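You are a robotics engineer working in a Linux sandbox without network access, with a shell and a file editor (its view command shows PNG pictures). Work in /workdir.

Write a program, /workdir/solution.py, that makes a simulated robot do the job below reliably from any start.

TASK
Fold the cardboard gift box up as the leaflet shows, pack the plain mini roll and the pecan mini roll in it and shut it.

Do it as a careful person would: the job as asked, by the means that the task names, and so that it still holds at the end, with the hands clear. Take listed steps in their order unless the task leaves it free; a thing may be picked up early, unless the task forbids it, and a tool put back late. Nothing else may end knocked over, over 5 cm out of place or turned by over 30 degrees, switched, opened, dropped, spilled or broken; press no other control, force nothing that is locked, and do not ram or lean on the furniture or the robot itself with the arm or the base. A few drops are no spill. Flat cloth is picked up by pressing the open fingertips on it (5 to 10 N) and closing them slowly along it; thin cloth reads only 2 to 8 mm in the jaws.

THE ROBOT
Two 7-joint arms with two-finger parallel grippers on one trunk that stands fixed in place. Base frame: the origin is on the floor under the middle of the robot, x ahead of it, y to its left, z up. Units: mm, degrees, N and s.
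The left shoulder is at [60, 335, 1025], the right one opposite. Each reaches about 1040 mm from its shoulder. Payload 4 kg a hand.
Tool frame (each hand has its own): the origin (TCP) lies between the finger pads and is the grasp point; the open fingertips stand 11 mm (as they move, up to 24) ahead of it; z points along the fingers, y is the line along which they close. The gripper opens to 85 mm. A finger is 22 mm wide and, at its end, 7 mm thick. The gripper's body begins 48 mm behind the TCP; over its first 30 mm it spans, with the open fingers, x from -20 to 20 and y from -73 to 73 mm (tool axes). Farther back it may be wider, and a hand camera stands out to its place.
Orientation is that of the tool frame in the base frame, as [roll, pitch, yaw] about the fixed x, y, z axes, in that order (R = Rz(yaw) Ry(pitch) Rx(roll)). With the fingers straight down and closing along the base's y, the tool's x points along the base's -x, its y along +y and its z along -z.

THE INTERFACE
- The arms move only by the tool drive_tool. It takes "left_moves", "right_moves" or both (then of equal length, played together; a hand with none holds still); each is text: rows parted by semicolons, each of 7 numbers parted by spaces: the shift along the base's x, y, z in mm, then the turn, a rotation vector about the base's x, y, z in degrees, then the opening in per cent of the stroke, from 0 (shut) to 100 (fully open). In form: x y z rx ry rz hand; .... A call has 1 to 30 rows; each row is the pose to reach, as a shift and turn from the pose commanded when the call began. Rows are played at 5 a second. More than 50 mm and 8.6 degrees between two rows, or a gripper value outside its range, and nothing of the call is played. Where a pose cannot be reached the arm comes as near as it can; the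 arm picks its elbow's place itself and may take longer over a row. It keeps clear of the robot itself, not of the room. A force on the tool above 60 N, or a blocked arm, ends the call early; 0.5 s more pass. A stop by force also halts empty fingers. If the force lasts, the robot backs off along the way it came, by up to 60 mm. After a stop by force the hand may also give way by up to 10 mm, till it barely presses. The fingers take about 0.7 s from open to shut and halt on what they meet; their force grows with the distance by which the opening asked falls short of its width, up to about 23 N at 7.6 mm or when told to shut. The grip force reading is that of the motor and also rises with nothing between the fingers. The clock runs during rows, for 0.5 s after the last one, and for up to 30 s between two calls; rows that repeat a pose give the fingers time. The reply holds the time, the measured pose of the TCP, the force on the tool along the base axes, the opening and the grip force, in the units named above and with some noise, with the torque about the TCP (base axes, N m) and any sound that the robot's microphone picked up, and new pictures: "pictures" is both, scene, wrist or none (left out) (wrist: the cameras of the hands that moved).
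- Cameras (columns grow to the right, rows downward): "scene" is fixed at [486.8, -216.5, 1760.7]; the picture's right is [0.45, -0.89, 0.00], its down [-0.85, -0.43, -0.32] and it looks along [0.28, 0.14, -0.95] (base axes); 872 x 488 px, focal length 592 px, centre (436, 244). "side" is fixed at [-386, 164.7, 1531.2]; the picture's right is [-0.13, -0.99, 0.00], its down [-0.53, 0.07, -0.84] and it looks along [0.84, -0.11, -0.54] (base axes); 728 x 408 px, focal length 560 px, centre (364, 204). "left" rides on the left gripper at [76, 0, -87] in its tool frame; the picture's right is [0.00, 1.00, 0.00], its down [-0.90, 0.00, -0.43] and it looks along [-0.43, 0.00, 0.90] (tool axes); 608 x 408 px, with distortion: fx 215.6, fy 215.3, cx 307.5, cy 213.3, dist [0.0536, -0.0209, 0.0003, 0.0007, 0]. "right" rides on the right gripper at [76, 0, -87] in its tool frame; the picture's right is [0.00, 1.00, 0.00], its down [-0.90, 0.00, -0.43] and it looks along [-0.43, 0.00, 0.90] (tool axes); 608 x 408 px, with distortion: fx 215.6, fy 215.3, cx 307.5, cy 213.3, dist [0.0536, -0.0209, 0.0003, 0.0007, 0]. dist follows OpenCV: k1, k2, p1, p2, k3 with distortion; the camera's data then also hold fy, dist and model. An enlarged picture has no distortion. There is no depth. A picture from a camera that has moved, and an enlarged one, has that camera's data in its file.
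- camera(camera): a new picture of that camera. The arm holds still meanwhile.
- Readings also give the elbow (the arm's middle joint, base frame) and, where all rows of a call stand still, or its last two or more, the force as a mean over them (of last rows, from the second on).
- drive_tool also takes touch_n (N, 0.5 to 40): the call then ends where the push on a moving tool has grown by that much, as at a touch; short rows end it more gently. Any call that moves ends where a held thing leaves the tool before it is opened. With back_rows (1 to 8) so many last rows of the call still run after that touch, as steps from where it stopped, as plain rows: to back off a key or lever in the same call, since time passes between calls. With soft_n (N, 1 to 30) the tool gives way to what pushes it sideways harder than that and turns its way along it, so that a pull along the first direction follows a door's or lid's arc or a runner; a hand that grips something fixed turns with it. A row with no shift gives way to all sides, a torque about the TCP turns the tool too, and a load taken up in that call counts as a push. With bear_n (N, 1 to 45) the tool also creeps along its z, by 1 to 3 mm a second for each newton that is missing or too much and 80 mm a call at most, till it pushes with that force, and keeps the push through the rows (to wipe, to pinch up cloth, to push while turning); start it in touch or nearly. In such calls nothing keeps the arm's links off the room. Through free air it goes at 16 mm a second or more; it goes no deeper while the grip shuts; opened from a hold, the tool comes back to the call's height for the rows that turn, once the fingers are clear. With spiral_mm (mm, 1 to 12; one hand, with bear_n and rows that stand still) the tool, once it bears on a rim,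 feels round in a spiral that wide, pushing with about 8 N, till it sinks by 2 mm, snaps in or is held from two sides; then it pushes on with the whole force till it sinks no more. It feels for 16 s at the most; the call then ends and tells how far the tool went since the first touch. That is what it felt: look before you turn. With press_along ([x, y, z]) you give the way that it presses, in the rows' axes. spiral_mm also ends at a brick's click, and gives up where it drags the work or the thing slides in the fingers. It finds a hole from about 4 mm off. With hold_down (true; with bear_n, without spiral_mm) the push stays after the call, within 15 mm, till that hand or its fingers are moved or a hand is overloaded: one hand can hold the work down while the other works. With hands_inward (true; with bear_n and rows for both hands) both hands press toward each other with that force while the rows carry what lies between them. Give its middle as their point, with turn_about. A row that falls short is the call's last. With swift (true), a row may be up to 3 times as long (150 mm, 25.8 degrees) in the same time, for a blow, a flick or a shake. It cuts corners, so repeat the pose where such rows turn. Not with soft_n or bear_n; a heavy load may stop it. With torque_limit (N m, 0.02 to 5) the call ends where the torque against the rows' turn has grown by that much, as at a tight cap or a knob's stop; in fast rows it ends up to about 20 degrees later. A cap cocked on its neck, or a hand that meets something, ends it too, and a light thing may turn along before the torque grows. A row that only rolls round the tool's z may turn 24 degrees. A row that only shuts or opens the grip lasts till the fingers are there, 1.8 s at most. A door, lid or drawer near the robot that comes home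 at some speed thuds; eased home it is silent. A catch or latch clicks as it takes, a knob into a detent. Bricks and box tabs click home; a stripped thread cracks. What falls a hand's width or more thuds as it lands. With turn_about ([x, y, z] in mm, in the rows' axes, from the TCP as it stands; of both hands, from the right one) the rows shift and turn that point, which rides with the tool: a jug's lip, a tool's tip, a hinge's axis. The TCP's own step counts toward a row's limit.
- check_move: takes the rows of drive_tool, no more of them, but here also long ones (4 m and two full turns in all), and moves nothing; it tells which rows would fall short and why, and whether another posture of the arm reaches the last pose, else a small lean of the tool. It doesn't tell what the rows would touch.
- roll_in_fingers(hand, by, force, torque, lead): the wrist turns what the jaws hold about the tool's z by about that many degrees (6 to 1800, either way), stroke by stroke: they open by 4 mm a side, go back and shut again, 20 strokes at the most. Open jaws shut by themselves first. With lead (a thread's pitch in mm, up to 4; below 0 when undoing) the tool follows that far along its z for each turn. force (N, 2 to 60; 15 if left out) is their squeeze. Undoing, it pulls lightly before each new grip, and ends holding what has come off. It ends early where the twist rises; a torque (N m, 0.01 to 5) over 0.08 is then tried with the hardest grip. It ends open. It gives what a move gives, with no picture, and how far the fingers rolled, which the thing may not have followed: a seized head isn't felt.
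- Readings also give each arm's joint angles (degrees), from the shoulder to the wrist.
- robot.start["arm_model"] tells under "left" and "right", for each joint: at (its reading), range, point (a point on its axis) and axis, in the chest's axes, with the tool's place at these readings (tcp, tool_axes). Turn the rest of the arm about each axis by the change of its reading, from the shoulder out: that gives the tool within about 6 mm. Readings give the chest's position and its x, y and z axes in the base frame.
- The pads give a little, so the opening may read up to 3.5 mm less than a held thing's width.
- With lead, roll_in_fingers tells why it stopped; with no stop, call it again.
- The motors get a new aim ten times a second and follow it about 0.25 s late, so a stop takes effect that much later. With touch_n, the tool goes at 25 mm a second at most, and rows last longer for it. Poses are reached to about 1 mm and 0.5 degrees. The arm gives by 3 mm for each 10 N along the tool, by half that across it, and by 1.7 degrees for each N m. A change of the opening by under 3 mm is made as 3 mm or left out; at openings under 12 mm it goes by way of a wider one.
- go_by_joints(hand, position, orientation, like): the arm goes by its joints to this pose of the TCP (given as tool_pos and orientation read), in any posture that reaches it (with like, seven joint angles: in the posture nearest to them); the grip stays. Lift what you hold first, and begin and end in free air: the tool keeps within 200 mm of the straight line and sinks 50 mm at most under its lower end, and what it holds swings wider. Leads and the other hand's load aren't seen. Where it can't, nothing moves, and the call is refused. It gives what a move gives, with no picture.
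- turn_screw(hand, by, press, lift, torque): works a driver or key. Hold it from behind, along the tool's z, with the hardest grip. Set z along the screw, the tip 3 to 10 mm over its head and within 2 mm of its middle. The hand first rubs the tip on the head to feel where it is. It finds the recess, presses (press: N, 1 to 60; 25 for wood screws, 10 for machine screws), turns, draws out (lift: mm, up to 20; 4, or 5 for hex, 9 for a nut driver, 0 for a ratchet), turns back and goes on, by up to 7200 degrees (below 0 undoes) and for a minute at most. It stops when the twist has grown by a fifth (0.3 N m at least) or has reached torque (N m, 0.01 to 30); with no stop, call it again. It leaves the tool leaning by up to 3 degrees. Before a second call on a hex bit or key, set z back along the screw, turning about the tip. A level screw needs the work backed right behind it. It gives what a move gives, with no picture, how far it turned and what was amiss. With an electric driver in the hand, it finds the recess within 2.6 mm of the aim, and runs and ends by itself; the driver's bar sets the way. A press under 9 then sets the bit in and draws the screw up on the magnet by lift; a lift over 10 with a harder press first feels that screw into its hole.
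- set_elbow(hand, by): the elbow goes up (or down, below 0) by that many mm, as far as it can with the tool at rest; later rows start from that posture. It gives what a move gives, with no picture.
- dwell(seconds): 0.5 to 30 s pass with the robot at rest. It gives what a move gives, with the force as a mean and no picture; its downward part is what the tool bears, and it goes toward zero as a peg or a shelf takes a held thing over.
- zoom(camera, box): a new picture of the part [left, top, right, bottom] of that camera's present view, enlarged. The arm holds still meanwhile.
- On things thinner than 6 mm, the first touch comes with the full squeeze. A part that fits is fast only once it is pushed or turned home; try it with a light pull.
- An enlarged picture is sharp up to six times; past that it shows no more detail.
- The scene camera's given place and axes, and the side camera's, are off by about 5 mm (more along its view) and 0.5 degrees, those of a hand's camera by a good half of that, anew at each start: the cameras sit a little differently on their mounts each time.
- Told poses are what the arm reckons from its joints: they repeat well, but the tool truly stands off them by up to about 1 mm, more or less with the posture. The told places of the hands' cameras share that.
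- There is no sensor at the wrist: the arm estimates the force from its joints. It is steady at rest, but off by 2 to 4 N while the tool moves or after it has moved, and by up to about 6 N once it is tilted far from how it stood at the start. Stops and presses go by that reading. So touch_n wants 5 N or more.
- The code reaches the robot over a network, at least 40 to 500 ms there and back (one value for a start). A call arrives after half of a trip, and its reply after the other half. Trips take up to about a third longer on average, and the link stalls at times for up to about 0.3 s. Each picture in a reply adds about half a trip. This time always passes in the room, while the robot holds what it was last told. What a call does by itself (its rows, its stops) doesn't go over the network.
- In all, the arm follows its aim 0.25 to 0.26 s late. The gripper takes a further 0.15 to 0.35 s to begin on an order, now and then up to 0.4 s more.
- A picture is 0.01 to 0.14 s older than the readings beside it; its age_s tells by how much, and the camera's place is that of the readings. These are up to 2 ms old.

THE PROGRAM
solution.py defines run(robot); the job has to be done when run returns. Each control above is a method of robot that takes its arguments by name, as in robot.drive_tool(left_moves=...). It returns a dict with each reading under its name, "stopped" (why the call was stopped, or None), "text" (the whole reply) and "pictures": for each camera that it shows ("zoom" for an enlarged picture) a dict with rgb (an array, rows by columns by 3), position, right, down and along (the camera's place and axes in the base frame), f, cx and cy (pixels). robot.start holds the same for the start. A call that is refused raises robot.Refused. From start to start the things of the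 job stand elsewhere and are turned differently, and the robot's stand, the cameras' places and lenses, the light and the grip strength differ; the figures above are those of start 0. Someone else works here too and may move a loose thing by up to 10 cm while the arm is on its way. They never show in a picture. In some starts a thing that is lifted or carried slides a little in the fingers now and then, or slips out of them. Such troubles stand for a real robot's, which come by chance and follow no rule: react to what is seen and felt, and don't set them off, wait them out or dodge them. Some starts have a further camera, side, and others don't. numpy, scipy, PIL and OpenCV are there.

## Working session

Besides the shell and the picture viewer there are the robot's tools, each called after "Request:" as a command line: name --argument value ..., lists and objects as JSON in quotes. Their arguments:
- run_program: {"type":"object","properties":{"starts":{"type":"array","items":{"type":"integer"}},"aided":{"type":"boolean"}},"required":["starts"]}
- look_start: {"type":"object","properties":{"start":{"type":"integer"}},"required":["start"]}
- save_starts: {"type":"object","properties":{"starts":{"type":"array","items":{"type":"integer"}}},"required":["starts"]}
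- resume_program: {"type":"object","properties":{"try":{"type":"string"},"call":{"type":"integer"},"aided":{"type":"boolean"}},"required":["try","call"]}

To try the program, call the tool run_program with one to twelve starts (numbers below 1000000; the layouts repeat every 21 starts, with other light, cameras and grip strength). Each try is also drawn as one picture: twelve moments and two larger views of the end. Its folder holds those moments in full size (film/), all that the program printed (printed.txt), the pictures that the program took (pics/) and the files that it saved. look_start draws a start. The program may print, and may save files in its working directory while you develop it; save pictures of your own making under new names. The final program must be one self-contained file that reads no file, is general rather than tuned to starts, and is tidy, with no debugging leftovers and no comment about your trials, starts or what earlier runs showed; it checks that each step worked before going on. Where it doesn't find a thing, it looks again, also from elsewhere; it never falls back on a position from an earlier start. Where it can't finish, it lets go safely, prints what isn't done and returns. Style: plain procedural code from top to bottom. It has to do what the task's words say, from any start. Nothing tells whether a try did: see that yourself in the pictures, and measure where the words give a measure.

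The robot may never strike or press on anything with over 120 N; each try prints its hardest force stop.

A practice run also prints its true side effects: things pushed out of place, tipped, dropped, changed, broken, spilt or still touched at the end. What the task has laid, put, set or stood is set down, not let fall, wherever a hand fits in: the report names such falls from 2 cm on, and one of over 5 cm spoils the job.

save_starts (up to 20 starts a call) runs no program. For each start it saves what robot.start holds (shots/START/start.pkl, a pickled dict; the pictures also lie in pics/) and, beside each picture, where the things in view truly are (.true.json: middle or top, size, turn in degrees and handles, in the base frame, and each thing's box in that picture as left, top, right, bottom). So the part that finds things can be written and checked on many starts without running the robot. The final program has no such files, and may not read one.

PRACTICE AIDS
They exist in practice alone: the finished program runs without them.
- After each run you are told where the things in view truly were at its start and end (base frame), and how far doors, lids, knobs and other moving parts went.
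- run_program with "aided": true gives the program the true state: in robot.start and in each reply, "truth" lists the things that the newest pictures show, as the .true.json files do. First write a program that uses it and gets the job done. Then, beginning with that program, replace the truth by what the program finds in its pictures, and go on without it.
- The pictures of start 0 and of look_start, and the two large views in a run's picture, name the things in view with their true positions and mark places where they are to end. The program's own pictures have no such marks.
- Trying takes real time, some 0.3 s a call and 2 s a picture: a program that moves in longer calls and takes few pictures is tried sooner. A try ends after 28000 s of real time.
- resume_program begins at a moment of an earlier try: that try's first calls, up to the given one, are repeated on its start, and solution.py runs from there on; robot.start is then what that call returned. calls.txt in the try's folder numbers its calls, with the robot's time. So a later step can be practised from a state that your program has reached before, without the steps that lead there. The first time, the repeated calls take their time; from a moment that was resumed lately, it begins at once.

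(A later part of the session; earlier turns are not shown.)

```bash
cd /workdir; cat lib/a_base.py lib/b_box.py
```

```text
import itertools
import re

import cv2
import numpy as np
from scipy.optimize import least_squares
from scipy.spatial import cKDTree
from scipy.spatial.transform import Rotation

HANDS = ("left", "right")
OTHER = {"left": "right", "right": "left"}
X, Y, Z = np.eye(3)
TABLE = 740.0

# What is known of the robot and the room while the job runs.
state = {}


class Trouble(Exception):
    """A step cannot be carried out."""


# ---------------------------------------------------------------- poses (4 x 4 matrices)

def unit(vector):
    vector = np.asarray(vector, float)
    return vector / np.linalg.norm(vector)


def shift(x=0.0, y=0.0, z=0.0):
    pose = np.eye(4)
    pose[:3, 3] = x, y, z
    return pose


def turn(axis, degrees, about=(0, 0, 0)):
    pose = np.eye(4)
    pose[:3, :3] = cv2.Rodrigues(unit(axis) * np.radians(degrees))[0]
    pose[:3, 3] = about - pose[:3, :3] @ about
    return pose


def aim(point, along, across):
    """The pose at a point whose z runs along one direction and whose y runs across."""
    along = unit(along)
    across = unit(across - along * np.dot(across, along))
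    pose = shift(*point)
    pose[:3, :3] = np.column_stack([np.cross(across, along), across, along])
    return pose


def carry(pose, points):
    """Points taken along by a pose, or by each of several."""
    origin = pose[..., :3, 3] if pose.ndim == 2 else pose[..., None, :3, 3]
    return np.asarray(points, float) @ np.swapaxes(pose[..., :3, :3], -1, -2) + origin


def flat_pose(x, y, yaw):
    """The pose, or poses, of something that lies on the table."""
    x, y, yaw = np.broadcast_arrays(x, y, np.radians(yaw))
    pose = np.tile(shift(z=TABLE), (*x.shape, 1, 1))
    pose[..., 0, 0], pose[..., 0, 1], pose[..., 0, 3] = np.cos(yaw), -np.sin(yaw), x
    pose[..., 1, 0], pose[..., 1, 1], pose[..., 1, 3] = np.sin(yaw), np.cos(yaw), y
    return pose


def yaw_of(pose):
    return np.degrees(np.arctan2(pose[..., 1, 0], pose[..., 0, 0]))


def wrapped(degrees):
    return (degrees + 180) % 360 - 180


def turn_between(first, second):
    """The rotation vector, in degrees, that takes one pose to another."""
    return np.degrees(Rotation.from_matrix(second[:3, :3] @ first[:3, :3].T).as_rotvec())


def between(first, second, step=45.0, swing=8.0):
    """Poses on the straight way from one pose to another, without the first."""
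    way, spin = second[:3, 3] - first[:3, 3], turn_between(first, second)
    count = int(max(1, np.ceil(np.linalg.norm(way) / step), np.ceil(np.linalg.norm(spin) / swing)))
    parts = np.arange(1, count + 1)[:, None] / count
    poses = np.tile(first, (count, 1, 1))
    poses[:, :3, 3] += parts * way
    poses[:, :3, :3] = Rotation.from_rotvec(parts * np.radians(spin)).as_matrix() @ first[:3, :3]
    return list(poses)


# ---------------------------------------------------------------- the arms

UPPER_ARM, FOREARM, WRIST_TO_TCP = 420.8, 314.4, 309.5
SHOULDER = {"left": np.array([60.0, 335, 1025]), "right": np.array([60.0, -335, 1025])}
REACH = 724.0
STROKE = 85.0
PAD = 22.0
HALF_TURN = turn(Z, 180)
IMPOSSIBLE = 10.0

# Balls (x, y, z, radius in the tool frame) that cover a hand; the first six ride with the fingers.
HAND_BALLS = np.array([
    [0, 4, 8, 13], [0, -4, 8, 13], [0, 9, -20, 17], [0, -9, -20, 17], [0, 40, -56, 24], [0, -40, -56, 24],
    [0, 0, -62, 28], [0, 0, -98, 44], [0, 0, -138, 46], [0, 0, -180, 48], [0, 0, -225, 48],
    [0, 0, -270, 50], [0, 0, -310, 56], [79, 0, -97, 30], [45, 0, -118, 24], [63, 24, -152, 38],
    [63, -24, -152, 38], [-50, 0, -102, 24]], float)
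BALL_TRAVEL = np.array([.5, -.5, .5, -.5, .17, -.17] + [0] * 12)
RADII = np.concatenate([HAND_BALLS[:, 3], [70] * 4, [85], [75] * 5])


def tip(opening):
    """How far the fingertips stand ahead of the TCP."""
    return float(np.interp(opening, [0, 20, 40, 60, 70, 85], [24.3, 23.9, 22.0, 18.3, 15.8, 11.0]))


def posture(hand, poses):
    """With the elbow up: wrist, elbow, the wrist's distance, and the elbow's and wrist's angles."""
    wrist = poses[..., :3, 3] - WRIST_TO_TCP * poses[..., :3, 2]
    way = wrist - SHOULDER[hand]
    distance = np.linalg.norm(way, axis=-1, keepdims=True)
    way = way / distance
    span = np.clip(distance, 150, UPPER_ARM + FOREARM - 1)
    ahead = (UPPER_ARM ** 2 - FOREARM ** 2 + span ** 2) / (2 * span)
    side = np.cross(Z, way)
    side /= np.linalg.norm(side, axis=-1, keepdims=True)
    upper = ahead * way + np.sqrt(UPPER_ARM ** 2 - ahead ** 2) * np.cross(way, side)
    lower = (span * way - upper) / FOREARM
    local = np.stack([np.cross(side, lower), side, lower], -2) @ poses[..., :3, :3]
    angles = np.degrees([np.arccos(np.clip((upper * lower).sum(-1) / UPPER_ARM, -1, 1)),
                         np.arctan2(local[..., 1, 2], local[..., 0, 2]),
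                         np.arccos(np.clip(local[..., 2, 2], -1, 1)),
                         np.arctan2(-local[..., 2, 1], local[..., 2, 0])])
    return wrist, SHOULDER[hand] + upper, distance[..., 0], angles


def balls(hand, poses, opening=0.0, elbow=None):
    """For each pose, the centres of the balls that cover the whole arm."""
    wrist, raised = posture(hand, poses)[:2]
    wrist, elbow = wrist[..., None, :], (raised if elbow is None else elbow)[..., None, :]
    parts = np.arange(1, 6)[:, None] / 5
    return np.concatenate([carry(poses, HAND_BALLS[:, :3] + np.multiply.outer(opening, np.outer(BALL_TRAVEL, Y))),
                           wrist + parts * (elbow - wrist), elbow + parts * (SHOULDER[hand] - elbow)], -2)


def arm_gap(first, second):
    """The least room between each of the first balls' runs (last axes: pose, ball) and all the second."""
    radii = np.resize(RADII[:second.shape[-2]], second.size // 3)
    second = second.reshape(-1, 3)
    squares = (first ** 2).sum(-1)[..., None] + (second ** 2).sum(1) - 2 * first @ second.T
    return ((np.sqrt(np.maximum(squares, 0)) - radii).min(-1) - RADII[:first.shape[-2]]).min((-1, -2))


def block_gap(centres, block, radii=RADII):
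    """The least room between each run of balls and a block, given as its pose and its two corners."""
    pose, low, high = block
    local = (centres - pose[:3, 3]) @ pose[:3, :3]
    outside = np.maximum(np.maximum(low - local, local - high), 0)
    return (np.linalg.norm(outside, axis=-1) - radii).min((-1, -2))


def shortfall(spare):
    """The cost of a margin: nothing from 1 up, 10 and more once it is used up."""
    return np.where(spare >= 0, 3 * np.maximum(1 - spare, 0) ** 2, IMPOSSIBLE - spare)


def joint_strain(hand, runs, reach=REACH):
    """How near to its limits an arm comes in each run of poses."""
    distance, (elbow, twist, bend, roll) = posture(hand, runs)[2:]
    twist, roll = (abs(np.unwrap(angle, period=360)).max(-1) for angle in (twist, roll))
    return sum(map(shortfall, [(reach - distance.max(-1)) / 25, (140 - elbow.max(-1)) / 15, (150 - twist) / 30,
                               (116 - bend.max(-1)) / 12, (bend.min(-1) - 12) / 15, (174 - roll) / 20]))


def strain(hand, runs, opening=0.0, blocks=None, reach=REACH):
    """How badly an arm manages each run of poses in the room: below 1 with ease, from 10 on not at all."""
    runs = np.asarray(runs)
    centres = balls(hand, runs, opening)
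    gap = np.min([block_gap(centres, block) for block in blocks or state["blocks"].values()], 0)
    height = (centres[..., 4:, 2] - RADII[4:]).min((-1, -2)) - TABLE
    return joint_strain(hand, runs, reach) + shortfall((gap - 10) / 30) + shortfall(height / 8)


# ---------------------------------------------------------------- driving

def call(control, **arguments):
    reply = getattr(state["robot"], control)(**arguments)
    state["reply"].update(reply)
    state["clicks"] += sum(line.count("click") for line in reply["text"].splitlines() if line.startswith("heard"))
    return reply


def measured(hand):
    pose = shift(*state["reply"][hand + "_tool_pos"])
    pose[:3, :3] = Rotation.from_euler("xyz", state["reply"][hand + "_orientation"], degrees=True).as_matrix()
    return pose


def force(hand):
    return np.array(state["reply"][hand + "_contact_force"])


def width(hand):
    return state["reply"][hand + "_grip_width"]


def drive(paths, openings=None, step=45.0, swing=8.0, may_stop=False, **options):
    """Take one hand or both through poses, with one opening (mm) a hand or one for each pose."""
    rows = {}
    for hand, poses in paths.items():
        wanted = np.broadcast_to((openings or {}).get(hand, state["opening"][hand]), len(poses))
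        last, rows[hand] = state["aim"][hand], []
        for pose, opening in zip(poses, wanted):
            rows[hand] += [(part, opening) for part in between(last, pose, step, swing)]
            last = pose
    count, first = max(map(len, rows.values())), 0
    while first < count:
        moves = {}
        for hand in rows:
            start = state["aim"][hand]
            part = [rows[hand][min(i, len(rows[hand]) - 1)] for i in range(first, min(count, first + 30))]
            moves[hand + "_moves"] = ";".join(
                " ".join("%.2f" % n for n in (*(pose - start)[:3, 3], *turn_between(start, pose), opening / STROKE * 100))
                for pose, opening in part)
            state["aim"][hand], state["opening"][hand] = part[-1]
        reply = call("drive_tool", pictures="none", **moves, **options)
        short = "out of reach" in reply["text"]
        if reply["stopped"] or short or "bear_n" in options:
            for hand in rows:
                state["aim"][hand] = measured(hand)
        if reply["stopped"]:
            press_again(rows)
        brushed = re.match(r"stopped in row (\d+).*left the tool", reply["stopped"] or "")
        first += int(brushed[1]) if brushed else 30
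        if brushed and not may_stop:
            continue
        if short or reply["stopped"] and not may_stop:
            raise Trouble("a move ended early: %s" % (reply["stopped"] or "out of reach"))
        if reply["stopped"]:
            break
    return reply


def press_again(moved):
    """A stop takes the load off both hands: put it back on one that was standing still."""
    for hand in set(HANDS) - set(moved):
        wanted, state["aim"][hand] = state["aim"][hand], measured(hand)
        if np.linalg.norm((wanted - state["aim"][hand])[:3, 3]) > 3 and hand == state.get("holder"):
            move(hand, wanted, step=5)


def move(hand, *poses, opening=None, **options):
    return drive({hand: poses}, None if opening is None else {hand: opening}, **options)


def grip(hand, opening):
    """Open or shut the fingers where the hand stands."""
    return move(hand, *[state["aim"][hand]] * 3, opening=opening)


def nudge(hand, way, **options):
    return move(hand, shift(*way) @ state["aim"][hand], **options)


def swing_over(hand, first, second):
    """Poses from one to another, rolled the way round that the wrist allows."""
    axis = np.cross(first[:3, 2], second[:3, 2]) + 1e-9 * X
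    tilt = np.degrees(np.arccos(np.clip(first[:3, 2] @ second[:3, 2], -1, 1)))
    roll = yaw_of(np.linalg.inv(turn(axis, tilt) @ first) @ second)
    _, twist, bend, spin = posture(hand, np.array([first, second]))[3]
    change = spin[1] - spin[0] + (twist[1] - twist[0]) * np.cos(np.radians(bend.mean()))
    roll += 360 * np.round((change - roll) / 360)
    way = second[:3, 3] - first[:3, 3]
    count = int(max(1, np.ceil(np.linalg.norm(way) / 42), np.ceil(np.hypot(tilt, roll) / 7.8)))
    poses = [turn(axis, tilt * k / count) @ first @ turn(Z, roll * k / count) for k in range(1, count + 1)]
    for k, pose in enumerate(poses, 1):
        pose[:3, 3] = first[:3, 3] + way * k / count
    return poses


def route(hand, goal, opening):
    """The best way through free air to a pose, and its cost."""
    start = state["aim"][hand]
    other = balls(OTHER[hand], state["aim"][OTHER[hand]], state["opening"][OTHER[hand]])
    blocks = obstacles()
    ends = balls(hand, np.array([start, goal]), opening)
    room = min(40.0, arm_gap(ends, other) - 5)
    floor = strain(hand, [[start], [goal]], opening, blocks).max()
    toward_shoulder = unit((SHOULDER[hand] - (start + goal)[:3, 3] / 2) * [1, 1, 0])
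    sideways = np.cross(Z, toward_shoulder)
    best = (np.inf, None)
    for rise, back, aside in itertools.product((0, 70, 160, 260), (0, 100, 200), (0, 120, -120)):
        detour = rise * Z + back * toward_shoulder + aside * sideways
        if np.linalg.norm(detour) / 200 > best[0]:
            continue
        stops = [start, shift(*detour) @ start, shift(*detour) @ goal, goal] if detour.any() else [start, goal]
        poses = [pose for leg in zip(stops, stops[1:]) for pose in swing_over(hand, *leg)]
        cost = np.linalg.norm(detour) / 200 + max(0, strain(hand, poses, opening, blocks) - floor)
        cost += shortfall((arm_gap(balls(hand, np.array(poses), opening), other) - room) / 40)
        if hand in state["loads"]:
            load = carry(np.array(poses), state["loads"][hand])
            cost += shortfall((min(block_gap(load, block, 21) for block in blocks) - 4) / 12)
        best = min(best, (cost, poses), key=lambda entry: entry[0])
    return best


def travel(hand, goal, opening=None):
    """Go through free air to a pose, and keep the elbow up."""
    opening = state["opening"][hand] if opening is None else opening
    for _ in range(3):
        raise_elbow(hand)
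        state["aim"][hand] = measured(hand)
        if abs(state["aim"][hand] - goal).max() < 1 and np.linalg.norm(turn_between(state["aim"][hand], goal)) < 1:
            return grip(hand, opening)
        cost, poses = route(hand, goal, max(opening, state["opening"][hand]))
        if cost >= 3 and OTHER[hand] not in state["busy"]:
            state["busy"].add(hand)
            park(OTHER[hand])
            state["busy"].discard(hand)
            cost, poses = route(hand, goal, max(opening, state["opening"][hand]))
        if cost >= IMPOSSIBLE:
            break
        try:
            for first in range(0, len(poses), 10):
                move(hand, *poses[first:first + 10], opening=opening)
                raise_elbow(hand)
        except Trouble:
            continue
        state["aim"][hand] = measured(hand)
        return
    raise Trouble("no free way for the %s hand" % hand)


def raise_elbow(hand):
    lack = posture(hand, measured(hand))[1][2] - state["reply"][hand + "_elbow"][2]
    if lack > 8:
        call("set_elbow", hand=hand, by=float(lack))


def park(hand):
    """Take a hand out of the way, in front of its shoulder."""
    rest = aim(SHOULDER[hand] * [1, 1.17, 1] + (270, 0, 35), -Z, -Y)
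    if np.linalg.norm((state["aim"][hand] - rest)[:3, 3]) > 5:
        travel(hand, rest)


# ---------------------------------------------------------------- the carton
# The box frame lies on the table under the middle of the base: x runs along the back wall, y towards the lid.

CARD = 3.0


def mirrored(half):
    return half + [(-x, y) for x, y in reversed(half)]


# Each panel: the panel it hangs on, a point of its crease, the way it extends, and its outline in the flat blank.
PANELS = {
    "base": (None, None, None, mirrored([(84, -61.6), (84, 61.7)])),
    "front wall": ("base", (0, -61.6), -Y, mirrored([(85.5, -61.6), (85.5, -110.6)])),
    "wall top": ("front wall", (0, -110.6), -Y, mirrored([(82, -110.6), (82, -117.2)])),
    "inner wall": ("wall top", (0, -117.2), -Y, mirrored([(82, -117.2), (78.5, -163.5)])),
    "back wall": ("base", (0, 61.7), Y, mirrored([(84.5, 61.7), (84.5, 110.6)])),
    "lid": ("back wall", (0, 110.6), Y, mirrored([(80, 110.6), (80, 223.8)])),
    "flap": ("lid", (0, 223.8), Y, mirrored([(75, 223.8), (63.5, 266)])),
}
SIDES = {"left": -1, "right": 1}
for _name, _s in SIDES.items():
    PANELS[_name + " side"] = ("base", (84 * _s, 0), X * _s, [
        (x * _s, y) for x, y in [(84, -58.2), (133.3, -58.2), (133.3, 58.2), (84, 58.2)]])
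    PANELS[_name + " front ear"] = (_name + " side", (109 * _s, -58.2), -Y, [
        (x * _s, y) for x, y in [(87, -58.2), (87, -117.3), (121, -117.3), (131.5, -97), (131.5, -58.2)]])
    PANELS[_name + " back ear"] = (_name + " side", (109 * _s, 58.2), Y, [
        (x * _s, y) for x, y in [(87, 58.2), (87, 116), (121, 116), (131.5, 96), (131.5, 58.2)]])
    PANELS[_name + " wing"] = ("lid", (79.5 * _s, 170), X * _s, [
        (x * _s, y) for x, y in [(80, 119), (87, 120), (95, 126), (103, 137), (112, 150), (120.5, 163),
                                 (120.5, 202.5), (80, 218.5)]])


def panel_pose(name, folds):
    """What takes a panel's points from the flat blank to their place in the box frame."""
    parent, crease, way, _ = PANELS[name]
    if parent is None:
        return np.eye(4)
    return panel_pose(parent, folds) @ turn(np.cross(way, Z), folds.get(name, 0), np.array([*crease, CARD / 2]))


def outline(name, folds, height=CARD / 2):
    return carry(panel_pose(name, folds), [(x, y, height) for x, y in PANELS[name][3]])


def carton_blocks():
    """Two blocks that hold the carton as it is folded now: one round the tray and one round the lid."""
    lid = ["back wall", "lid", "flap", "left wing", "right wing"]
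    parts = [np.concatenate([outline(name, state["folds"]) for name in PANELS if (name in lid) == half])
             for half in (False, True)]
    return [(state["box"], corners.min(0) - [0, 0, 50], corners.max(0)) for corners in parts]


def carton_top():
    return max(high[2] for _, _, high in carton_blocks())


def obstacles():
    return [*state["blocks"].values(), *carton_blocks()]
```

```bash
cd /workdir; cat lib/c_room.py lib/d_sight.py
```

```text
# ---------------------------------------------------------------- pictures

def project(view, points):
    """Pixels and depths of points in a view."""
    local = (points - view["position"]) @ view["axes"].T
    depth = np.maximum(local[..., 2:], 1)
    return view["f"] * local[..., :2] / depth + view["centre"], depth[..., 0]


def sample(image, pixels):
    """An image's values at pixels given in rows and columns; 0 outside it."""
    return cv2.remap(image, np.clip(pixels, -9, 9999).astype(np.float32), None, cv2.INTER_LINEAR)


def as_view(picture, camera):
    """A picture without distortion, with how blue each pixel is and which ones the robot does not hide."""
    rgb, f, centre = picture["rgb"], picture["f"], np.array([picture["cx"], picture["cy"]])
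    clear = np.ones(rgb.shape[:2], np.float32)
    if "dist" in picture:
        lens = np.array([[f, 0, centre[0]], [0, picture["fy"], centre[1]], [0, 0, 1]])
        plain = np.array([[f, 0, centre[0]], [0, f, centre[1]], [0, 0, 1]])
        rgb, clear = (cv2.undistort(image, lens, np.array(picture["dist"]), None, plain) for image in (rgb, clear))
    view = {"camera": camera, "f": f, "centre": centre, "position": np.array(picture["position"]), "clear": clear,
            "axes": np.array([picture["right"], picture["down"], picture["along"]]),
            "rgb": cv2.GaussianBlur(rgb.astype(np.float32), (0, 0), 0.8)}
    view = corrected(view, state["lenses"].get(camera, np.zeros(6)))
    red, _, blue = view["rgb"].transpose(2, 0, 1)
    view["blue"] = (blue - red) / (blue + red + 10)
    table = view["blue"][(view["blue"] > 0.02) & (blue > 40)]
    view["blue"] -= np.median(table) if table.size > 500 else 0.1
    for hand in HANDS:
        centres = balls(hand, measured(hand), width(hand), np.array(state["reply"][hand + "_elbow"]))
        count = 7 if hand == camera else len(RADII)
        for pixel, depth, radius in zip(*project(view, centres[:count]), RADII * 1.25 + 2):
            if depth > radius:
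                stretch = np.hypot(1, np.linalg.norm(pixel - centre) / f)
                if stretch < 3:
                    cv2.circle(clear, tuple(pixel.astype(int).tolist()), int(f * radius / depth * stretch), 0, -1)
    return view


# ---------------------------------------------------------------- the room
# Maps of the table's plane have a row for each x and a column for each y.

CELL = 5.0
MAP_CORNER = np.array([0.0, -1200.0])
MAP = np.dstack([*np.mgrid[0:1600:CELL, -1200:1000:CELL], np.full((320, 440), TABLE)])
LEAFLET = np.array([(x, y, z) for y in (-210, 210) for x, z in ((-97, 0), (0, 265), (97, 0))], float)
ROLL = np.array([125.0, 42.0, 38.0])


def cells(points):
    """Columns and rows of points on a map."""
    return ((points[..., :2] - MAP_CORNER) / CELL)[..., ::-1]


def look_up(name, points):
    """The values of one of the room's maps under points."""
    columns, rows = np.moveaxis(np.rint(cells(points)).astype(int), -1, 0)
    return state[name][np.clip(rows, 0, MAP.shape[0] - 1), np.clip(columns, 0, MAP.shape[1] - 1)]


def painted(*polygons, shape=MAP.shape[:2]):
    mask = np.zeros(shape, np.uint8)
    for polygon in polygons:
        cv2.fillPoly(mask, [np.rint(np.asarray(polygon) * 16).astype(np.int32)], 1, shift=4)
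    return mask


def distance_to(mask):
    return CELL * cv2.distanceTransform((mask == 0).astype(np.uint8), cv2.DIST_L2, 5)


def opened(mask, size):
    return cv2.morphologyEx(mask.astype(np.uint8), cv2.MORPH_OPEN, np.ones((size, size), np.uint8)) > 0


def from_above(view):
    """Where a view shows the table's plane, and how blue it is there."""
    pixels = project(view, MAP)[0]
    steep = view["position"][2] - TABLE > 0.42 * np.linalg.norm(MAP - view["position"], axis=2)
    return (sample(view["clear"], pixels) > 0.99) & steep, sample(view["blue"], pixels)


def refine(score, start, steps, rounds=4):
    """Climb to the best score by ever finer steps."""
    best, moves = (score(start), np.array(start, float)), np.array(list(itertools.product((0, -1, 1), repeat=len(start))))
    for scale in 0.5 ** np.arange(rounds):
        for _ in range(20):
            step = max(((score(place), place) for place in best[1] + moves[1:] * steps * scale), key=lambda s: s[0])
            if step[0] <= best[0]:
                break
            best = step
    return best


def find_blank(bare, card):
    """The flat blank's pose, and how well its shape fits there (1 at best)."""
    best, size = (-np.inf, None), 121
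    for yaw in range(0, 360, 4):
        shape = painted(*[carry(turn(Z, yaw), outline(name, {}))[:, 1::-1] / CELL + size // 2 for name in PANELS],
                        shape=(size, size)).astype(np.float32)
        rim = cv2.dilate(shape, np.ones((7, 7))) - shape
        score = (cv2.filter2D(card - 3 * bare, -1, shape, borderType=cv2.BORDER_CONSTANT)
                 + cv2.filter2D(bare - card, -1, 2 * rim, borderType=cv2.BORDER_CONSTANT)) / (shape + 2 * rim).sum()
        cell = np.unravel_index(score.argmax(), score.shape)
        best = max(best, (score[cell], flat_pose(*MAP[cell][:2], yaw)), key=lambda fit: fit[0])
    return best


def find_leaflet(views, bares, pales):
    """The pose of the standing leaflet whose outline best covers the pale part of the table in each view."""
    weights = [pale - 2.0 * bare for bare, pale in zip(bares, pales)]

    def score(place):
        corners, total = carry(flat_pose(*place), LEAFLET), 0
        for view, weight in zip(views, weights):
            rays = corners - view["position"]
            stretch = np.minimum((view["position"][2] - TABLE) / np.maximum(-rays[:, 2:], 1), 6)
            shadow = cv2.convexHull(cells(view["position"] + rays * stretch).astype(np.float32))[:, 0]
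            total += cv2.mean(weight, mask := painted(shadow))[0] * cv2.countNonZero(mask)
        return total

    covered = opened(sum(pales) * (sum(bares) == 0), 9)
    if not covered.any():
        return None
    middle = MAP[np.unravel_index(distance_to(~covered).argmax(), covered.shape)][:2]
    starts = [(*(middle + (x, y)), yaw) for x in (-100, 0, 100) for y in (-100, 0, 100) for yaw in range(0, 180, 15)]
    fits = [refine(score, start, (32, 32, 8)) for start in sorted(starts, key=score)[-3:]]
    return flat_pose(*max(fits, key=lambda fit: fit[0])[1])


def map_room(views):
    """Find the table, the blank and the leaflet, and note what the arms and the carton must keep off."""
    seens, blues = zip(*map(from_above, views))
    bares = [opened(seen & (blue > -0.06), 3) for seen, blue in zip(seens, blues)]
    bare = np.any(bares, 0)
    _, labels, stats, _ = cv2.connectedComponentsWithStats(cv2.dilate(bare.astype(np.uint8), np.ones((5, 5))))
    bare &= stats[labels, cv2.CC_STAT_AREA] > 800
    if not bare.any():
        return False
    rim = cv2.convexHull(MAP[bare][:, :2].astype(np.float32))[:, 0]
    table = painted(cells(rim)) > 0
    card = np.any([seen & (abs(blue + 0.28) < 0.075) for seen, blue in zip(seens, blues)], 0) & ~bare
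    fit, state["box"] = find_blank(bare.astype(np.float32), card.astype(np.float32))
    blank = distance_to(painted(*[cells(carry(state["box"], outline(name, {}))) for name in PANELS])) < 18
    state["inside"] = distance_to(~table) - distance_to(table)
    things = (state["inside"] > 15) & ~bare & ~blank
    leaflet = find_leaflet(views, [part & bare for part in bares],
                           [1.0 * (things & seen & (abs(blue + 0.22) < 0.12)) for seen, blue in zip(seens, blues)])
    if fit < 0.5 or leaflet is None:
        return False
    state["free"] = distance_to(opened(things, 4) | painted(cells(carry(leaflet, LEAFLET[[0, 2, 5, 3]])))
                                | (MAP[..., 0] < 120))
    state["blocks"] = {("leaflet", top): (leaflet, np.array([-half, -210, 0]), np.array([half, 210, top]))
                       for half, top in ((97, 66), (73, 132), (49, 198), (25, 265))}
    state["blocks"]["mast", 0] = (np.eye(4), np.array([-100, -110, 0]), np.array([110, 110, 2000]))
    corners = np.c_[cv2.boxPoints(cv2.minAreaRect(rim)), [TABLE] * 4]
    for k, (first, second) in enumerate(zip(corners, np.roll(corners, 1, 0))):
        outward = unit(first + second - 2 * corners.mean(0))
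        if all(outward @ (first - shoulder) > 120 for shoulder in SHOULDER.values()):
            state["blocks"]["wall", k] = (aim(first, outward, Z), np.array([-3000, -3000, 0]), np.full(3, 3000))
    return True


# ---------------------------------------------------------------- looking closely

# The line of sight, in the tool frame, about which a hand's camera sees most past the fingers.
SIGHT = aim((76, 0, -87), (-0.16, 0, 1), Y)


def look(camera):
    return as_view(call("camera", camera=camera)["pictures"][camera], camera)


def look_at(point, distance, hands=HANDS, unlike=(), wide=None):
    """View a point with a hand's camera, held otherwise than for some earlier views and with its width one way."""
    options = []
    for hand, lean, spin in itertools.product(hands, (0, 15, 30, 45), range(0, 360, 30)):
        pose = (shift(*point) @ turn(np.cross(Z, SHOULDER[hand] - point), lean) @ turn(Z, spin)
                @ aim((0, 0, distance), -Z, Y) @ np.linalg.inv(SIGHT))
        cost = strain(hand, [pose], STROKE, obstacles()) + lean / 25
        cost += np.linalg.norm((pose - state["aim"][hand])[:3, 3]) / 600
        cost += 0 if wide is None else 1.5 * (1 - abs(pose[:3, 1] @ wide))
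        cost += sum(4 * max(0, 0.3 + view["axes"][0] @ pose[:3, 1]) for view in unlike)
        options.append((cost, hand, pose))
    for _, hand, pose in sorted(options, key=lambda option: option[0])[:3]:
        try:
            travel(hand, pose, STROKE)
            return look(hand)
        except Trouble:
            continue
    raise Trouble("no camera gets a view of the work")


def corrected(view, error):
    """A view with its camera shifted (mm) and turned (degrees) along its own axes."""
    return {**view, "position": view["position"] + error[:3] @ view["axes"],
            "axes": cv2.Rodrigues(np.radians(error[3:]))[0] @ view["axes"]}


def hulls(view, box, folds):
    """The outline of each panel in a view."""
    corners = [carry(box @ panel_pose(name, folds), [(x, y, z) for x, y in PANELS[name][3] for z in (0, CARD)])
               for name in PANELS]
    return [cv2.convexHull(np.clip(project(view, points)[0], -4000, 4000).astype(np.float32))[:, 0] for points in corners]


def beyond(hull, pixels):
    """How far pixels lie outside a convex outline."""
    sides = np.roll(hull, -1, 0) - hull
    normals = sides[:, ::-1] * (1, -1) / (np.linalg.norm(sides, axis=1, keepdims=True) + 1e-9)
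    return (pixels @ normals.T - (hull * normals).sum(1)).max(1)


def edge_points(name):
    """Points along a panel's edges on both its faces, and the way each edge runs."""
    corners, points, runs = np.array(PANELS[name][3], float), [], []
    for first, second in zip(corners, np.roll(corners, 1, 0)):
        count = max(1, int(np.linalg.norm(second - first) / 5))
        for part, z in itertools.product((np.arange(count) + 0.5) / count, (0, CARD)):
            points.append((*(first + part * (second - first)), z))
            runs.append((*unit(second - first), 0))
    return np.array(points), np.array(runs)


EDGES = {name: edge_points(name) for name in PANELS}
EDGE_OWNERS = np.concatenate([[k] * len(EDGES[name][0]) for k, name in enumerate(PANELS)])


def edges_at(box, folds, onward=0):
    return np.concatenate([carry(box @ panel_pose(name, folds), points + onward * runs)
                           for name, (points, runs) in EDGES.items()])


def match_edges(view, box, folds, reach):
    """For the edge points on the carton's silhouette: their numbers and normals, and where card meets table."""
    (pixels, depths), ahead = project(view, edges_at(box, folds)), project(view, edges_at(box, folds, 1))[0]
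    outlines = hulls(view, box, folds)
    normals = (ahead - pixels)[:, ::-1] * (1, -1) / (np.linalg.norm(ahead - pixels, axis=1, keepdims=True) + 1e-9)
    middles = np.array([hull.mean(0) for hull in outlines])[EDGE_OWNERS]
    normals *= np.sign(((pixels - middles) * normals).sum(1, keepdims=True))
    clearance = np.min([beyond(hull, pixels + gap * normals) - gap for hull in outlines for gap in (1, 4)], 0)
    chosen = np.flatnonzero((clearance > -0.4) & (depths > 40) & (sample(view["clear"], pixels[None])[0] > 0.99))
    if not chosen.size:
        return chosen, normals[chosen], pixels[chosen], np.zeros(0, bool)
    offsets = np.arange(-reach - 3, reach + 3.1, 0.5)
    lines = pixels[chosen, None] + offsets[:, None] * normals[chosen, None]
    blue, clear = sample(view["blue"], lines), sample(view["clear"], lines) > 0.99
    level = np.clip(np.percentile(blue, 20), -0.45, -0.2) / 2
    table, card = (np.cumsum(clear & side, 1) for side in (blue > level, blue <= level))
    steps = (table[:, 12:] - table[:, 6:-6] == 6) & (card[:, 6:-6] - card[:, :-12] == 6)
    nearest = np.where(steps, abs(offsets[6:-6]), np.inf).argmin(1)
    found = pixels[chosen] + (offsets[6:-6][nearest, None] + 0.25) * normals[chosen]
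    return chosen, normals[chosen], found, steps.any(1)


def fit_carton(views, box, folds, doubts, reaches=(14, 8, 4, 3), calibrate=False):
    """Fit the carton's silhouette to views: its pose, the folds that are in doubt by so many degrees and, if asked,
    the errors of the cameras. Gives the pose, the folds and how many edge points agree."""
    cameras = sorted({view["camera"] for view in views}) if calibrate else []
    start = np.r_[box[:2, 3], yaw_of(box), 0, [folds.get(name, 0) for name in doubts], [0] * 6 * len(cameras)]
    spread = np.r_[30, 30, 10, 0.3, list(doubts.values()), [1.5, 1.5, 1.5, 0.15, 0.15, 0.15] * len(cameras)]

    def unpack(values):
        errors = dict(zip(cameras, values[4 + len(doubts):].reshape(-1, 6)))
        return (flat_pose(*values[:3]), {**folds, **dict(zip(doubts, values[4:]))},
                [corrected(view, errors[view["camera"]]) for view in views] if calibrate else views, errors)

    def misses(values, matches):
        box, folds, views, _ = unpack(values)
        points = edges_at(box, folds)
        return np.concatenate([((project(view, points[chosen[good]])[0] - found[good]) * normals[good]).sum(1) + values[3]
                               for view, (chosen, normals, found, good) in zip(views, matches)])

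    values = start
    for reach in reaches:
        now = unpack(values)
        matches = [match_edges(view, *now[:2], reach) for view in now[2]]
        for _ in range(2):
            errors = misses(values, matches)
            slopes = np.column_stack([(misses(values + step, matches) - errors) * 100 for step in np.eye(len(start)) / 100])
            weighted = slopes.T / (1 + (4 * errors / reach) ** 2) / 9
            values = values - np.linalg.solve(weighted @ slopes + np.diag(spread ** -2.0),
                                              weighted @ errors + (values - start) / spread ** 2)
    box, folds, _, errors = unpack(values)
    state["lenses"].update(errors)
    return box, folds, int((abs(misses(values, matches)) < 1.5).sum()), sum(len(match[0]) for match in matches), values[3]
```

```bash
cd /workdir; cat lib/e_plan.py lib/x_dev.py lib/y_cheat.py
```

```text
# ---------------------------------------------------------------- who does what, and where
# A stroke is a list of (pose in the box frame, opening); a way of doing a step is a list of strokes.

def rim_points(folds, spacing):
    """Points along the edges of all the panels."""
    points = []
    for name in PANELS:
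        corners = outline(name, folds)
        points += [np.linspace(a, b, 1 + int(np.linalg.norm(b - a) / spacing), endpoint=False)
                   for a, b in zip(corners, np.roll(corners, 1, 0))]
    return np.concatenate(points)


def above(pose, height):
    """The same pose with its fingertips at least at a height over the table."""
    return shift(z=max(0, height - carry(pose, (0, 0, tip(0)))[2])) @ pose


def hover(pose):
    return above(pose, carton_top() + 35)


def holds(points, folds=None, leans=(30, 45)):
    """Poses (box frame) in which a shut fingertip presses on one of the points and clears the card."""
    card = cKDTree(rim_points({**state["folds"], **(folds or {})}, 6))
    found = []
    for point, azimuth, lean, roll in itertools.product(points, range(0, 360, 30), leans, (0, 180)):
        pose = (shift(*point) @ turn(Z, azimuth) @ turn(Y, lean) @ aim((-PAD / 2, 0, tip(0)), -Z, Y)
                @ turn(Z, roll))
        if (card.query(carry(pose, HAND_BALLS[2:, :3]))[0] - HAND_BALLS[2:, 3]).min() > 2:
            found.append([pose])
    return found


def both_rolls(ways):
    """Each way as it is, and with the hand rolled half round."""
    return [[[(pose @ roll, opening) for pose, opening in stroke] for stroke in way]
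            for way in ways for roll in (np.eye(4), HALF_TURN)]


def sketch(way):
    """A few poses, with their openings, that stand for a whole way."""
    steps = [(hover(way[0][0][0]), way[0][0][1])]
    for stroke in way:
        steps += [stroke[k] for k in np.unique(np.linspace(0, len(stroke) - 1, 2 + len(stroke) // 6).astype(int))]
    return [np.array(part) for part in zip(*steps)]


def footing(boxes, ground, folds):
    """What it costs for the carton to stand at each pose: off other things, with the ground points on the table."""
    free = look_up("free", carry(boxes, rim_points(folds, 30))).min(-1)
    inside = look_up("inside", carry(boxes, [(x, y, 0) for x, y in ground + PANELS["base"][3]])).min(-1)
    return shortfall((free - 2) / 25) + shortfall((inside + 5) / 20)


def placings():
    """The carton's pose and others that it could be given, with a first guess of what getting there costs."""
    (x, y), yaw = state["box"][:2, 3], yaw_of(state["box"])
    if handles():
        grid = np.mgrid[250:875:25, -550:575:25, 0:360:15]
    else:
        grid = np.mgrid[x - 210:x + 211:15, y - 210:y + 211:15, yaw:yaw + 0.5]
    places = np.vstack([(x, y, yaw), grid.reshape(3, -1).T])
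    costs = (2 if handles() else 4) + np.hypot(places[:, 0] - x, places[:, 1] - y) / 300 + abs(wrapped(places[:, 2] - yaw)) / 150
    costs[0] = 0
    return flat_pose(*places.T), costs


def crowding(hand, runs, poses, openings, count=None):
    """What it costs for the other arm to be at each of its runs of poses while a hand is at its own."""
    gaps = arm_gap(balls(OTHER[hand], runs)[..., :count, :], balls(hand, poses, openings)[..., :count, :])
    return shortfall((gaps - 8) / 50)


def best_help(hand, box, runs, beside, first):
    """The cost and the run of poses with which the other hand best helps a hand that is at some poses."""
    costs = strain(OTHER[hand], box @ runs)
    good = costs < IMPOSSIBLE
    if good.any():
        costs[good] += crowding(hand, box @ runs[good, first:], box @ beside[0], beside[1])
    return costs.min(), runs[costs.argmin(), 1:]


def choose(ways, presses, then, ground, hands):
    """The cheapest plan: where the carton stands and how it gets there, who works, which way, and who helps how."""
    boxes, costs = placings()
    costs += footing(boxes, ground, state["folds"])
    boxes, costs = boxes[costs < IMPOSSIBLE], costs[costs < IMPOSSIBLE]
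    sketches, helps, options = [sketch(way) for way in ways], [[] for _ in ways], []
    for k, way in enumerate(ways):
        floor = 0
        for runs, beside, first in [(presses, sketches[k], 1)] * bool(presses) + [
                (runs, way[stroke][-1], 0) for runs, stroke in then]:
            runs = np.array([[hover(run[0]), *run] for run in runs])
            tight = crowding("left", runs[:, first:], *beside, len(HAND_BALLS))
            helps[k].append((runs[tight < IMPOSSIBLE], beside, first))
            floor += tight.min()
        for hand in hands:
            bounds = costs + floor + joint_strain(hand, boxes[:, None] @ sketches[k][0])
            options += [(bounds[n], n, hand, k) for n in np.flatnonzero(bounds < IMPOSSIBLE)]
    best, slides = {"cost": IMPOSSIBLE + 4}, {}
    for bound, n, hand, k in sorted(options)[:8000]:
        if bound >= best["cost"] - 0.5:
            break
        parts, chosen = [costs[n], strain(hand, boxes[n] @ sketches[k][0], sketches[k][1])], []
        for task in helps[k]:
            if max(parts) < IMPOSSIBLE and sum(parts) < best["cost"]:
                cost, run = best_help(hand, boxes[n], *task)
                parts.append(cost)
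                chosen.append(run)
        if max(parts) < IMPOSSIBLE and sum(parts) < best["cost"]:
            if n not in slides:
                slides[n] = (0, None) if np.allclose(boxes[n], state["box"]) else best_slide(boxes[n])
            if slides[n][0] < IMPOSSIBLE and sum(parts) + slides[n][0] < best["cost"]:
                best = {"cost": sum(parts) + slides[n][0], "slide": slides[n][1], "hand": hand, "way": ways[k],
                        "runs": chosen, "box": boxes[n], "parts": parts}
    if "hand" not in best:
        raise Trouble("there is no place where the hands can do this")
    return best


# ---------------------------------------------------------------- moving the carton

def pinch_at(point, across):
    """Fingers down, with their tips at a point and closing along a direction."""
    return aim(point, -Z, across) @ shift(z=-tip(0))


def handles():
    """Poses (box frame) in which a hand can hold a side wall."""
    return [turn(X, lean, np.array([0, 0, 26.0])) @ pinch_at((84 * s, 0, 26), X) @ turn(Z, roll)
            for side, s in SIDES.items() if state["folds"].get(side + " side", 0) > 75
            for lean in (0, 25, -25) for roll in (0, 180)]


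def best_slide(goal):
    """The cost and the (hand, grasp, poses of the carton) of the best way to slide the carton to a pose."""
    start = np.array([*state["box"][:2, 3], yaw_of(state["box"])])
    spin = wrapped(yaw_of(goal) - start[2])
    grasps = np.array(handles() or [turn(Z, roll) @ aim((0, 20, CARD + tip(STROKE)), -Z, Y) for roll in range(0, 360, 60)])
    rim = rim_points(state["folds"], 20)
    least = min(10, look_up("free", carry(state["box"], rim)).min() - 1)
    spots = sorted(start[:2] + np.mgrid[-240:241:60, -240:241:60].reshape(2, -1).T,
                   key=lambda spot: np.linalg.norm(spot - start[:2]) + np.linalg.norm(spot - goal[:2, 3]))
    best = (IMPOSSIBLE, None)
    for spot, angle in itertools.product([None, *spots], (spin, spin - 360 * np.sign(spin))):
        end = np.array([*goal[:2, 3], start[2] + angle])
        stops = [start, end] if spot is None else [start, np.r_[spot, start[2]], np.r_[spot, end[2]], end]
        places = np.concatenate([np.linspace(a, b, 2 + int(np.linalg.norm((b - a) / (25, 25, 6))))[1:]
                                 for a, b in zip(stops, stops[1:])])
        boxes = flat_pose(*np.vstack([start, places]).T)
        cost = len(places) / 100
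        if cost > best[0] - 0.5 or look_up("inside", carry(boxes, [(0, 30, 0)])).min() < 25 \
                or look_up("free", carry(boxes, rim)).min() < least:
            continue
        for hand in HANDS:
            costs = cost + strain(hand, boxes[np.linspace(0, len(places), 8).astype(int)] @ grasps[:, None], 30)
            if costs.min() < best[0]:
                best = (costs.min(), (hand, grasps[costs.argmin()], boxes))
    return best


def slide(hand, grasp, boxes):
    """Slide the carton over the table, by a wall or, while it has none, under two fingertips."""
    walled = bool(handles())
    park(OTHER[hand])
    arrive(hand, grasp, 40 if walled else STROKE)
    work(hand, shift(z=6) @ grasp, grasp)
    if walled:
        pinch(hand, "the wall")
    move(hand, *boxes @ shift(z=1.5 if walled else -5) @ grasp, step=30 if walled else 12)
    state["box"] = boxes[-1]
    if walled:
        work(hand, grasp)
        grip(hand, 36)
    let_go()
    inspect()


# ---------------------------------------------------------------- working on the carton

def work(hand, *poses, **options):
    """Move a hand through poses given in the box frame."""
    return move(hand, *[state["box"] @ pose for pose in poses], **options)


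def play(hand, *strokes):
    for stroke in strokes:
        work(hand, *[pose for pose, _ in stroke], opening=[opening for _, opening in stroke])
        say('stroke', hand)


def pinch(hand, what):
    """Shut the fingers, and make sure that there is card between them."""
    grip(hand, 0)
    if width(hand) < 1.2:
        raise Trouble("the fingers missed " + what)


def arrive(hand, pose, opening):
    """Bring a hand over a pose in the box frame, and look again at where the carton is."""
    travel(hand, state["box"] @ hover(pose), opening)
    state["busy"].add(hand)
    if not glance(hand):
        raise Trouble("the carton is not where it was")
    work(hand, hover(pose))


def press_on(hand, pose, newtons):
    """Hold the carton down with a fingertip."""
    arrive(hand, pose, 0)
    work(hand, shift(z=6) @ pose)
    unloaded = force(hand)[2]
    work(hand, shift(z=-newtons / 2) @ pose, step=5)
    lack = newtons - (force(hand)[2] - unloaded)
    if lack > 5:
        nudge(hand, -min(lack / 2.3, 7) * Z, step=3)
    state["holder"] = hand


def arrange(ways, presses=(), then=(), ground=(), hands=HANDS):
    """Plan a step, and put the carton where it can be done."""
    for _ in range(5):
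        plan = choose(ways, presses, then, list(ground), hands)
        print('PLAN %.1f' % plan['cost'], np.array(plan['parts']), plan['hand'], plan['box'][:2, 3].round(), round(float(yaw_of(plan['box']))), 'slide' * (plan['slide'] is not None))
        if plan["slide"] is None:
            return plan
        slide(*plan["slide"])
    raise Trouble("the carton does not go where it is needed")


def prepare(ways, presses=(), newtons=0, ground=(), then=()):
    """Arrange a step, set the holding hand down and bring the working one up.

    Each of then is a choice of runs for the other hand, and the stroke after which it makes one of them.
    """
    plan = arrange(both_rolls(ways), presses, then, ground)
    hand, way = plan["hand"], plan["way"]
    park(hand if presses else OTHER[hand])
    if presses:
        press_on(OTHER[hand], plan["runs"][0][0], newtons)
    arrive(hand, *way[0][0])
    return hand, way, *plan["runs"][1:]


def withdraw(hand):
    """Raise a hand until its fingertips are over the carton's top, and park it."""
    lack = TABLE + carton_top() + 25 - carry(state["aim"][hand], (0, 0, tip(0)))[2]
    if lack > 0 and hand in state["busy"]:
        nudge(hand, lack * Z)
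    state["busy"].discard(hand)
    park(hand)


def let_go():
    """Take both hands off the carton, the holding one last."""
    for hand in sorted(HANDS, key=lambda hand: (hand not in state["busy"], hand == state.get("holder"))):
        withdraw(hand)


# ---------------------------------------------------------------- development aids
import builtins
np.set_printoptions(precision=1, suppress=True, linewidth=200)
LOG = open('log.txt', 'w')
def print(*a): builtins.print(*a, file=LOG, flush=True)
SHORT = {'left side':'LS','right side':'RS','left front ear':'LFE','right front ear':'RFE','left back ear':'LBE','right back ear':'RBE','front wall':'FW','wall top':'WT','inner wall':'IW','back wall':'BW','lid':'LID','flap':'FL','left wing':'LW','right wing':'RW'}
def truth():
    return {t['name'].replace('cardboard gift box','').replace('lid ','').strip():t for t in state['reply'].get('truth') or []}
def tfolds():
    return {n:t['now'] for n,t in truth().items() if 'now' in t}
def tbox():
    T=truth(); M={'':(0,0),'back wall':(0,61.7),'front wall':(0,-61.6),'left side':(-84,0),'right side':(84,0)}
    A=[m for n,m in M.items() if n in T]; B=[T[n]['pivot' if n else 'centre'][:2] for n in M if n in T]
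    A=np.array(A,float);B=np.array(B,float);A0=A-A.mean(0);B0=B-B.mean(0)
    a=np.degrees(np.arctan2((A0[:,0]*B0[:,1]-A0[:,1]*B0[:,0]).sum(),(A0*B0).sum())) if len(A)>2 else T['']['yaw']
    c=B.mean(0)-turn(Z,a)[:2,:2]@A.mean(0)
    return flat_pose(c[0],c[1],a)
def cheat():
    state['box']=tbox(); state['folds'].update(tfolds())
def say(tag,*hands):
    r=state['reply']; B=state['box']; T=truth(); out=[tag,'#%d'%state['calls']]
    for h in hands:
        m=measured(h)
        out.append('| %s%s e%s F%s w%.1f'%(h[0],carry(np.linalg.inv(B),m[:3,3]).round(),B[:3,:3].T@(m-state['aim'][h])[:3,3],B[:3,:3].T@force(h),width(h)))
    if '' in T:
        t=T['']; out.append('| box%s y%d t%d'%(carry(np.linalg.inv(B),t['centre']).round(),(t['yaw']-yaw_of(B)+180)%360-180,t['tilt']))
    seen=state.setdefault('said',{})
    for n,a in tfolds().items():
        if abs(a-seen.get(n,0))>1.2: out.append('%s=%.0f'%(SHORT[n],a)); seen[n]=a
    print(*out)
_call=call
def call(control,**kw):
    r=_call(control,**kw); state['calls']+=1
    for l in r['text'].split('\n'):
        if l.startswith('heard') or 'out of reach' in l: print('   ',l[:200])
    if 'would meet' in r['text']:
        A,B=[balls(h,measured(h),width(h)) for h in HANDS]; D=np.linalg.norm(A[:,None]-B,axis=2)-RADII[:,None]-RADII
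        print('    MEET',[(int(D.flat[k]),*map(int,np.unravel_index(k,D.shape))) for k in np.argsort(D,axis=None)[:4]],[round(posture(h,measured(h))[1][2]-r[h+'_elbow'][2]) for h in HANDS])
    if r.get('stopped'): print('    STOP',r['stopped'][:100])
    return r
def begin(robot,calls=0):
    state.update(robot=robot,reply=dict(robot.start),blocks={},folds={},busy=set(),calls=calls,clicks=0,lenses={},loads={})
    state['aim']={h:measured(h) for h in HANDS}
    state['opening']={h:min(85,width(h)) if width(h)>3.5 else 0 for h in HANDS}
def shot(*cams):
    for c in cams: call('camera',camera=c)

import pickle
_as_view=as_view
def as_view(picture,camera):
    v=_as_view(picture,camera)
    if state.get('record'):
        r={k:x for k,x in state['reply'].items() if k not in('pictures','truth','text')}
        p={**picture,'rgb':cv2.imencode('.png',picture['rgb'])[1]}
        pickle.dump(dict(picture=p,camera=camera,reply=r,truth=truth(),box=state.get('box'),folds=dict(state['folds']),tag=state.get('tag'),lenses=dict(state['lenses']),loads=dict(state['loads'])),open('v%04d_%s.pkl'%(state['calls'],camera),'wb'))
    return v
def glance(hand):
    call('camera',camera=hand); old=state['box']
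    if '' in truth(): state['box']=tbox()
    return True
def inspect():
    shot('scene'); cheat(); say('seen')
def room(n):
    import pickle
    state.update(pickle.load(open('/workdir/my/rooms.pkl','rb'))[n])
STEPS=[(raise_side,'left'),(raise_side,'right'),(fold_ear,'left','front'),(fold_ear,'right','front'),(fold_ear,'left','back'),(fold_ear,'right','back'),
 (start_strip,'front wall'),(crease_end,'front wall',20,20),(lock_front,),(start_strip,'back wall'),(fold_wing,'left'),(fold_wing,'right'),(crease_end,'back wall',22,35),(shut_lid,)]
def steps(a,b=99):
    for k,(f,*args) in list(enumerate(STEPS))[a:b]:
        print('==',k,f.__name__,*args,'#%d'%state['calls'])
        try: f(*args); let_go(); inspect()
        except Trouble as e: print('TROUBLE',e); return
def troll(name):
    t=truth().get(name+' mini roll') or state.setdefault('rolls',{})[name]; state.setdefault('rolls',{})[name]=t
    print('   roll',name,t['centre'],t['yaw'],t['tilt'])
    return shift(z=t['centre'][2]-TABLE)@flat_pose(*t['centre'][:2],t['yaw'])
def find_roll(name):
    look('scene'); r=troll(name); look_at(r[:3,3],230); r=troll(name); note_roll(name,r); return r
def check_roll(name,roll,hand):
    look(hand); r=troll(name)
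    return r if r[:3,0]@roll[:3,0]>0 else r@HALF_TURN
```

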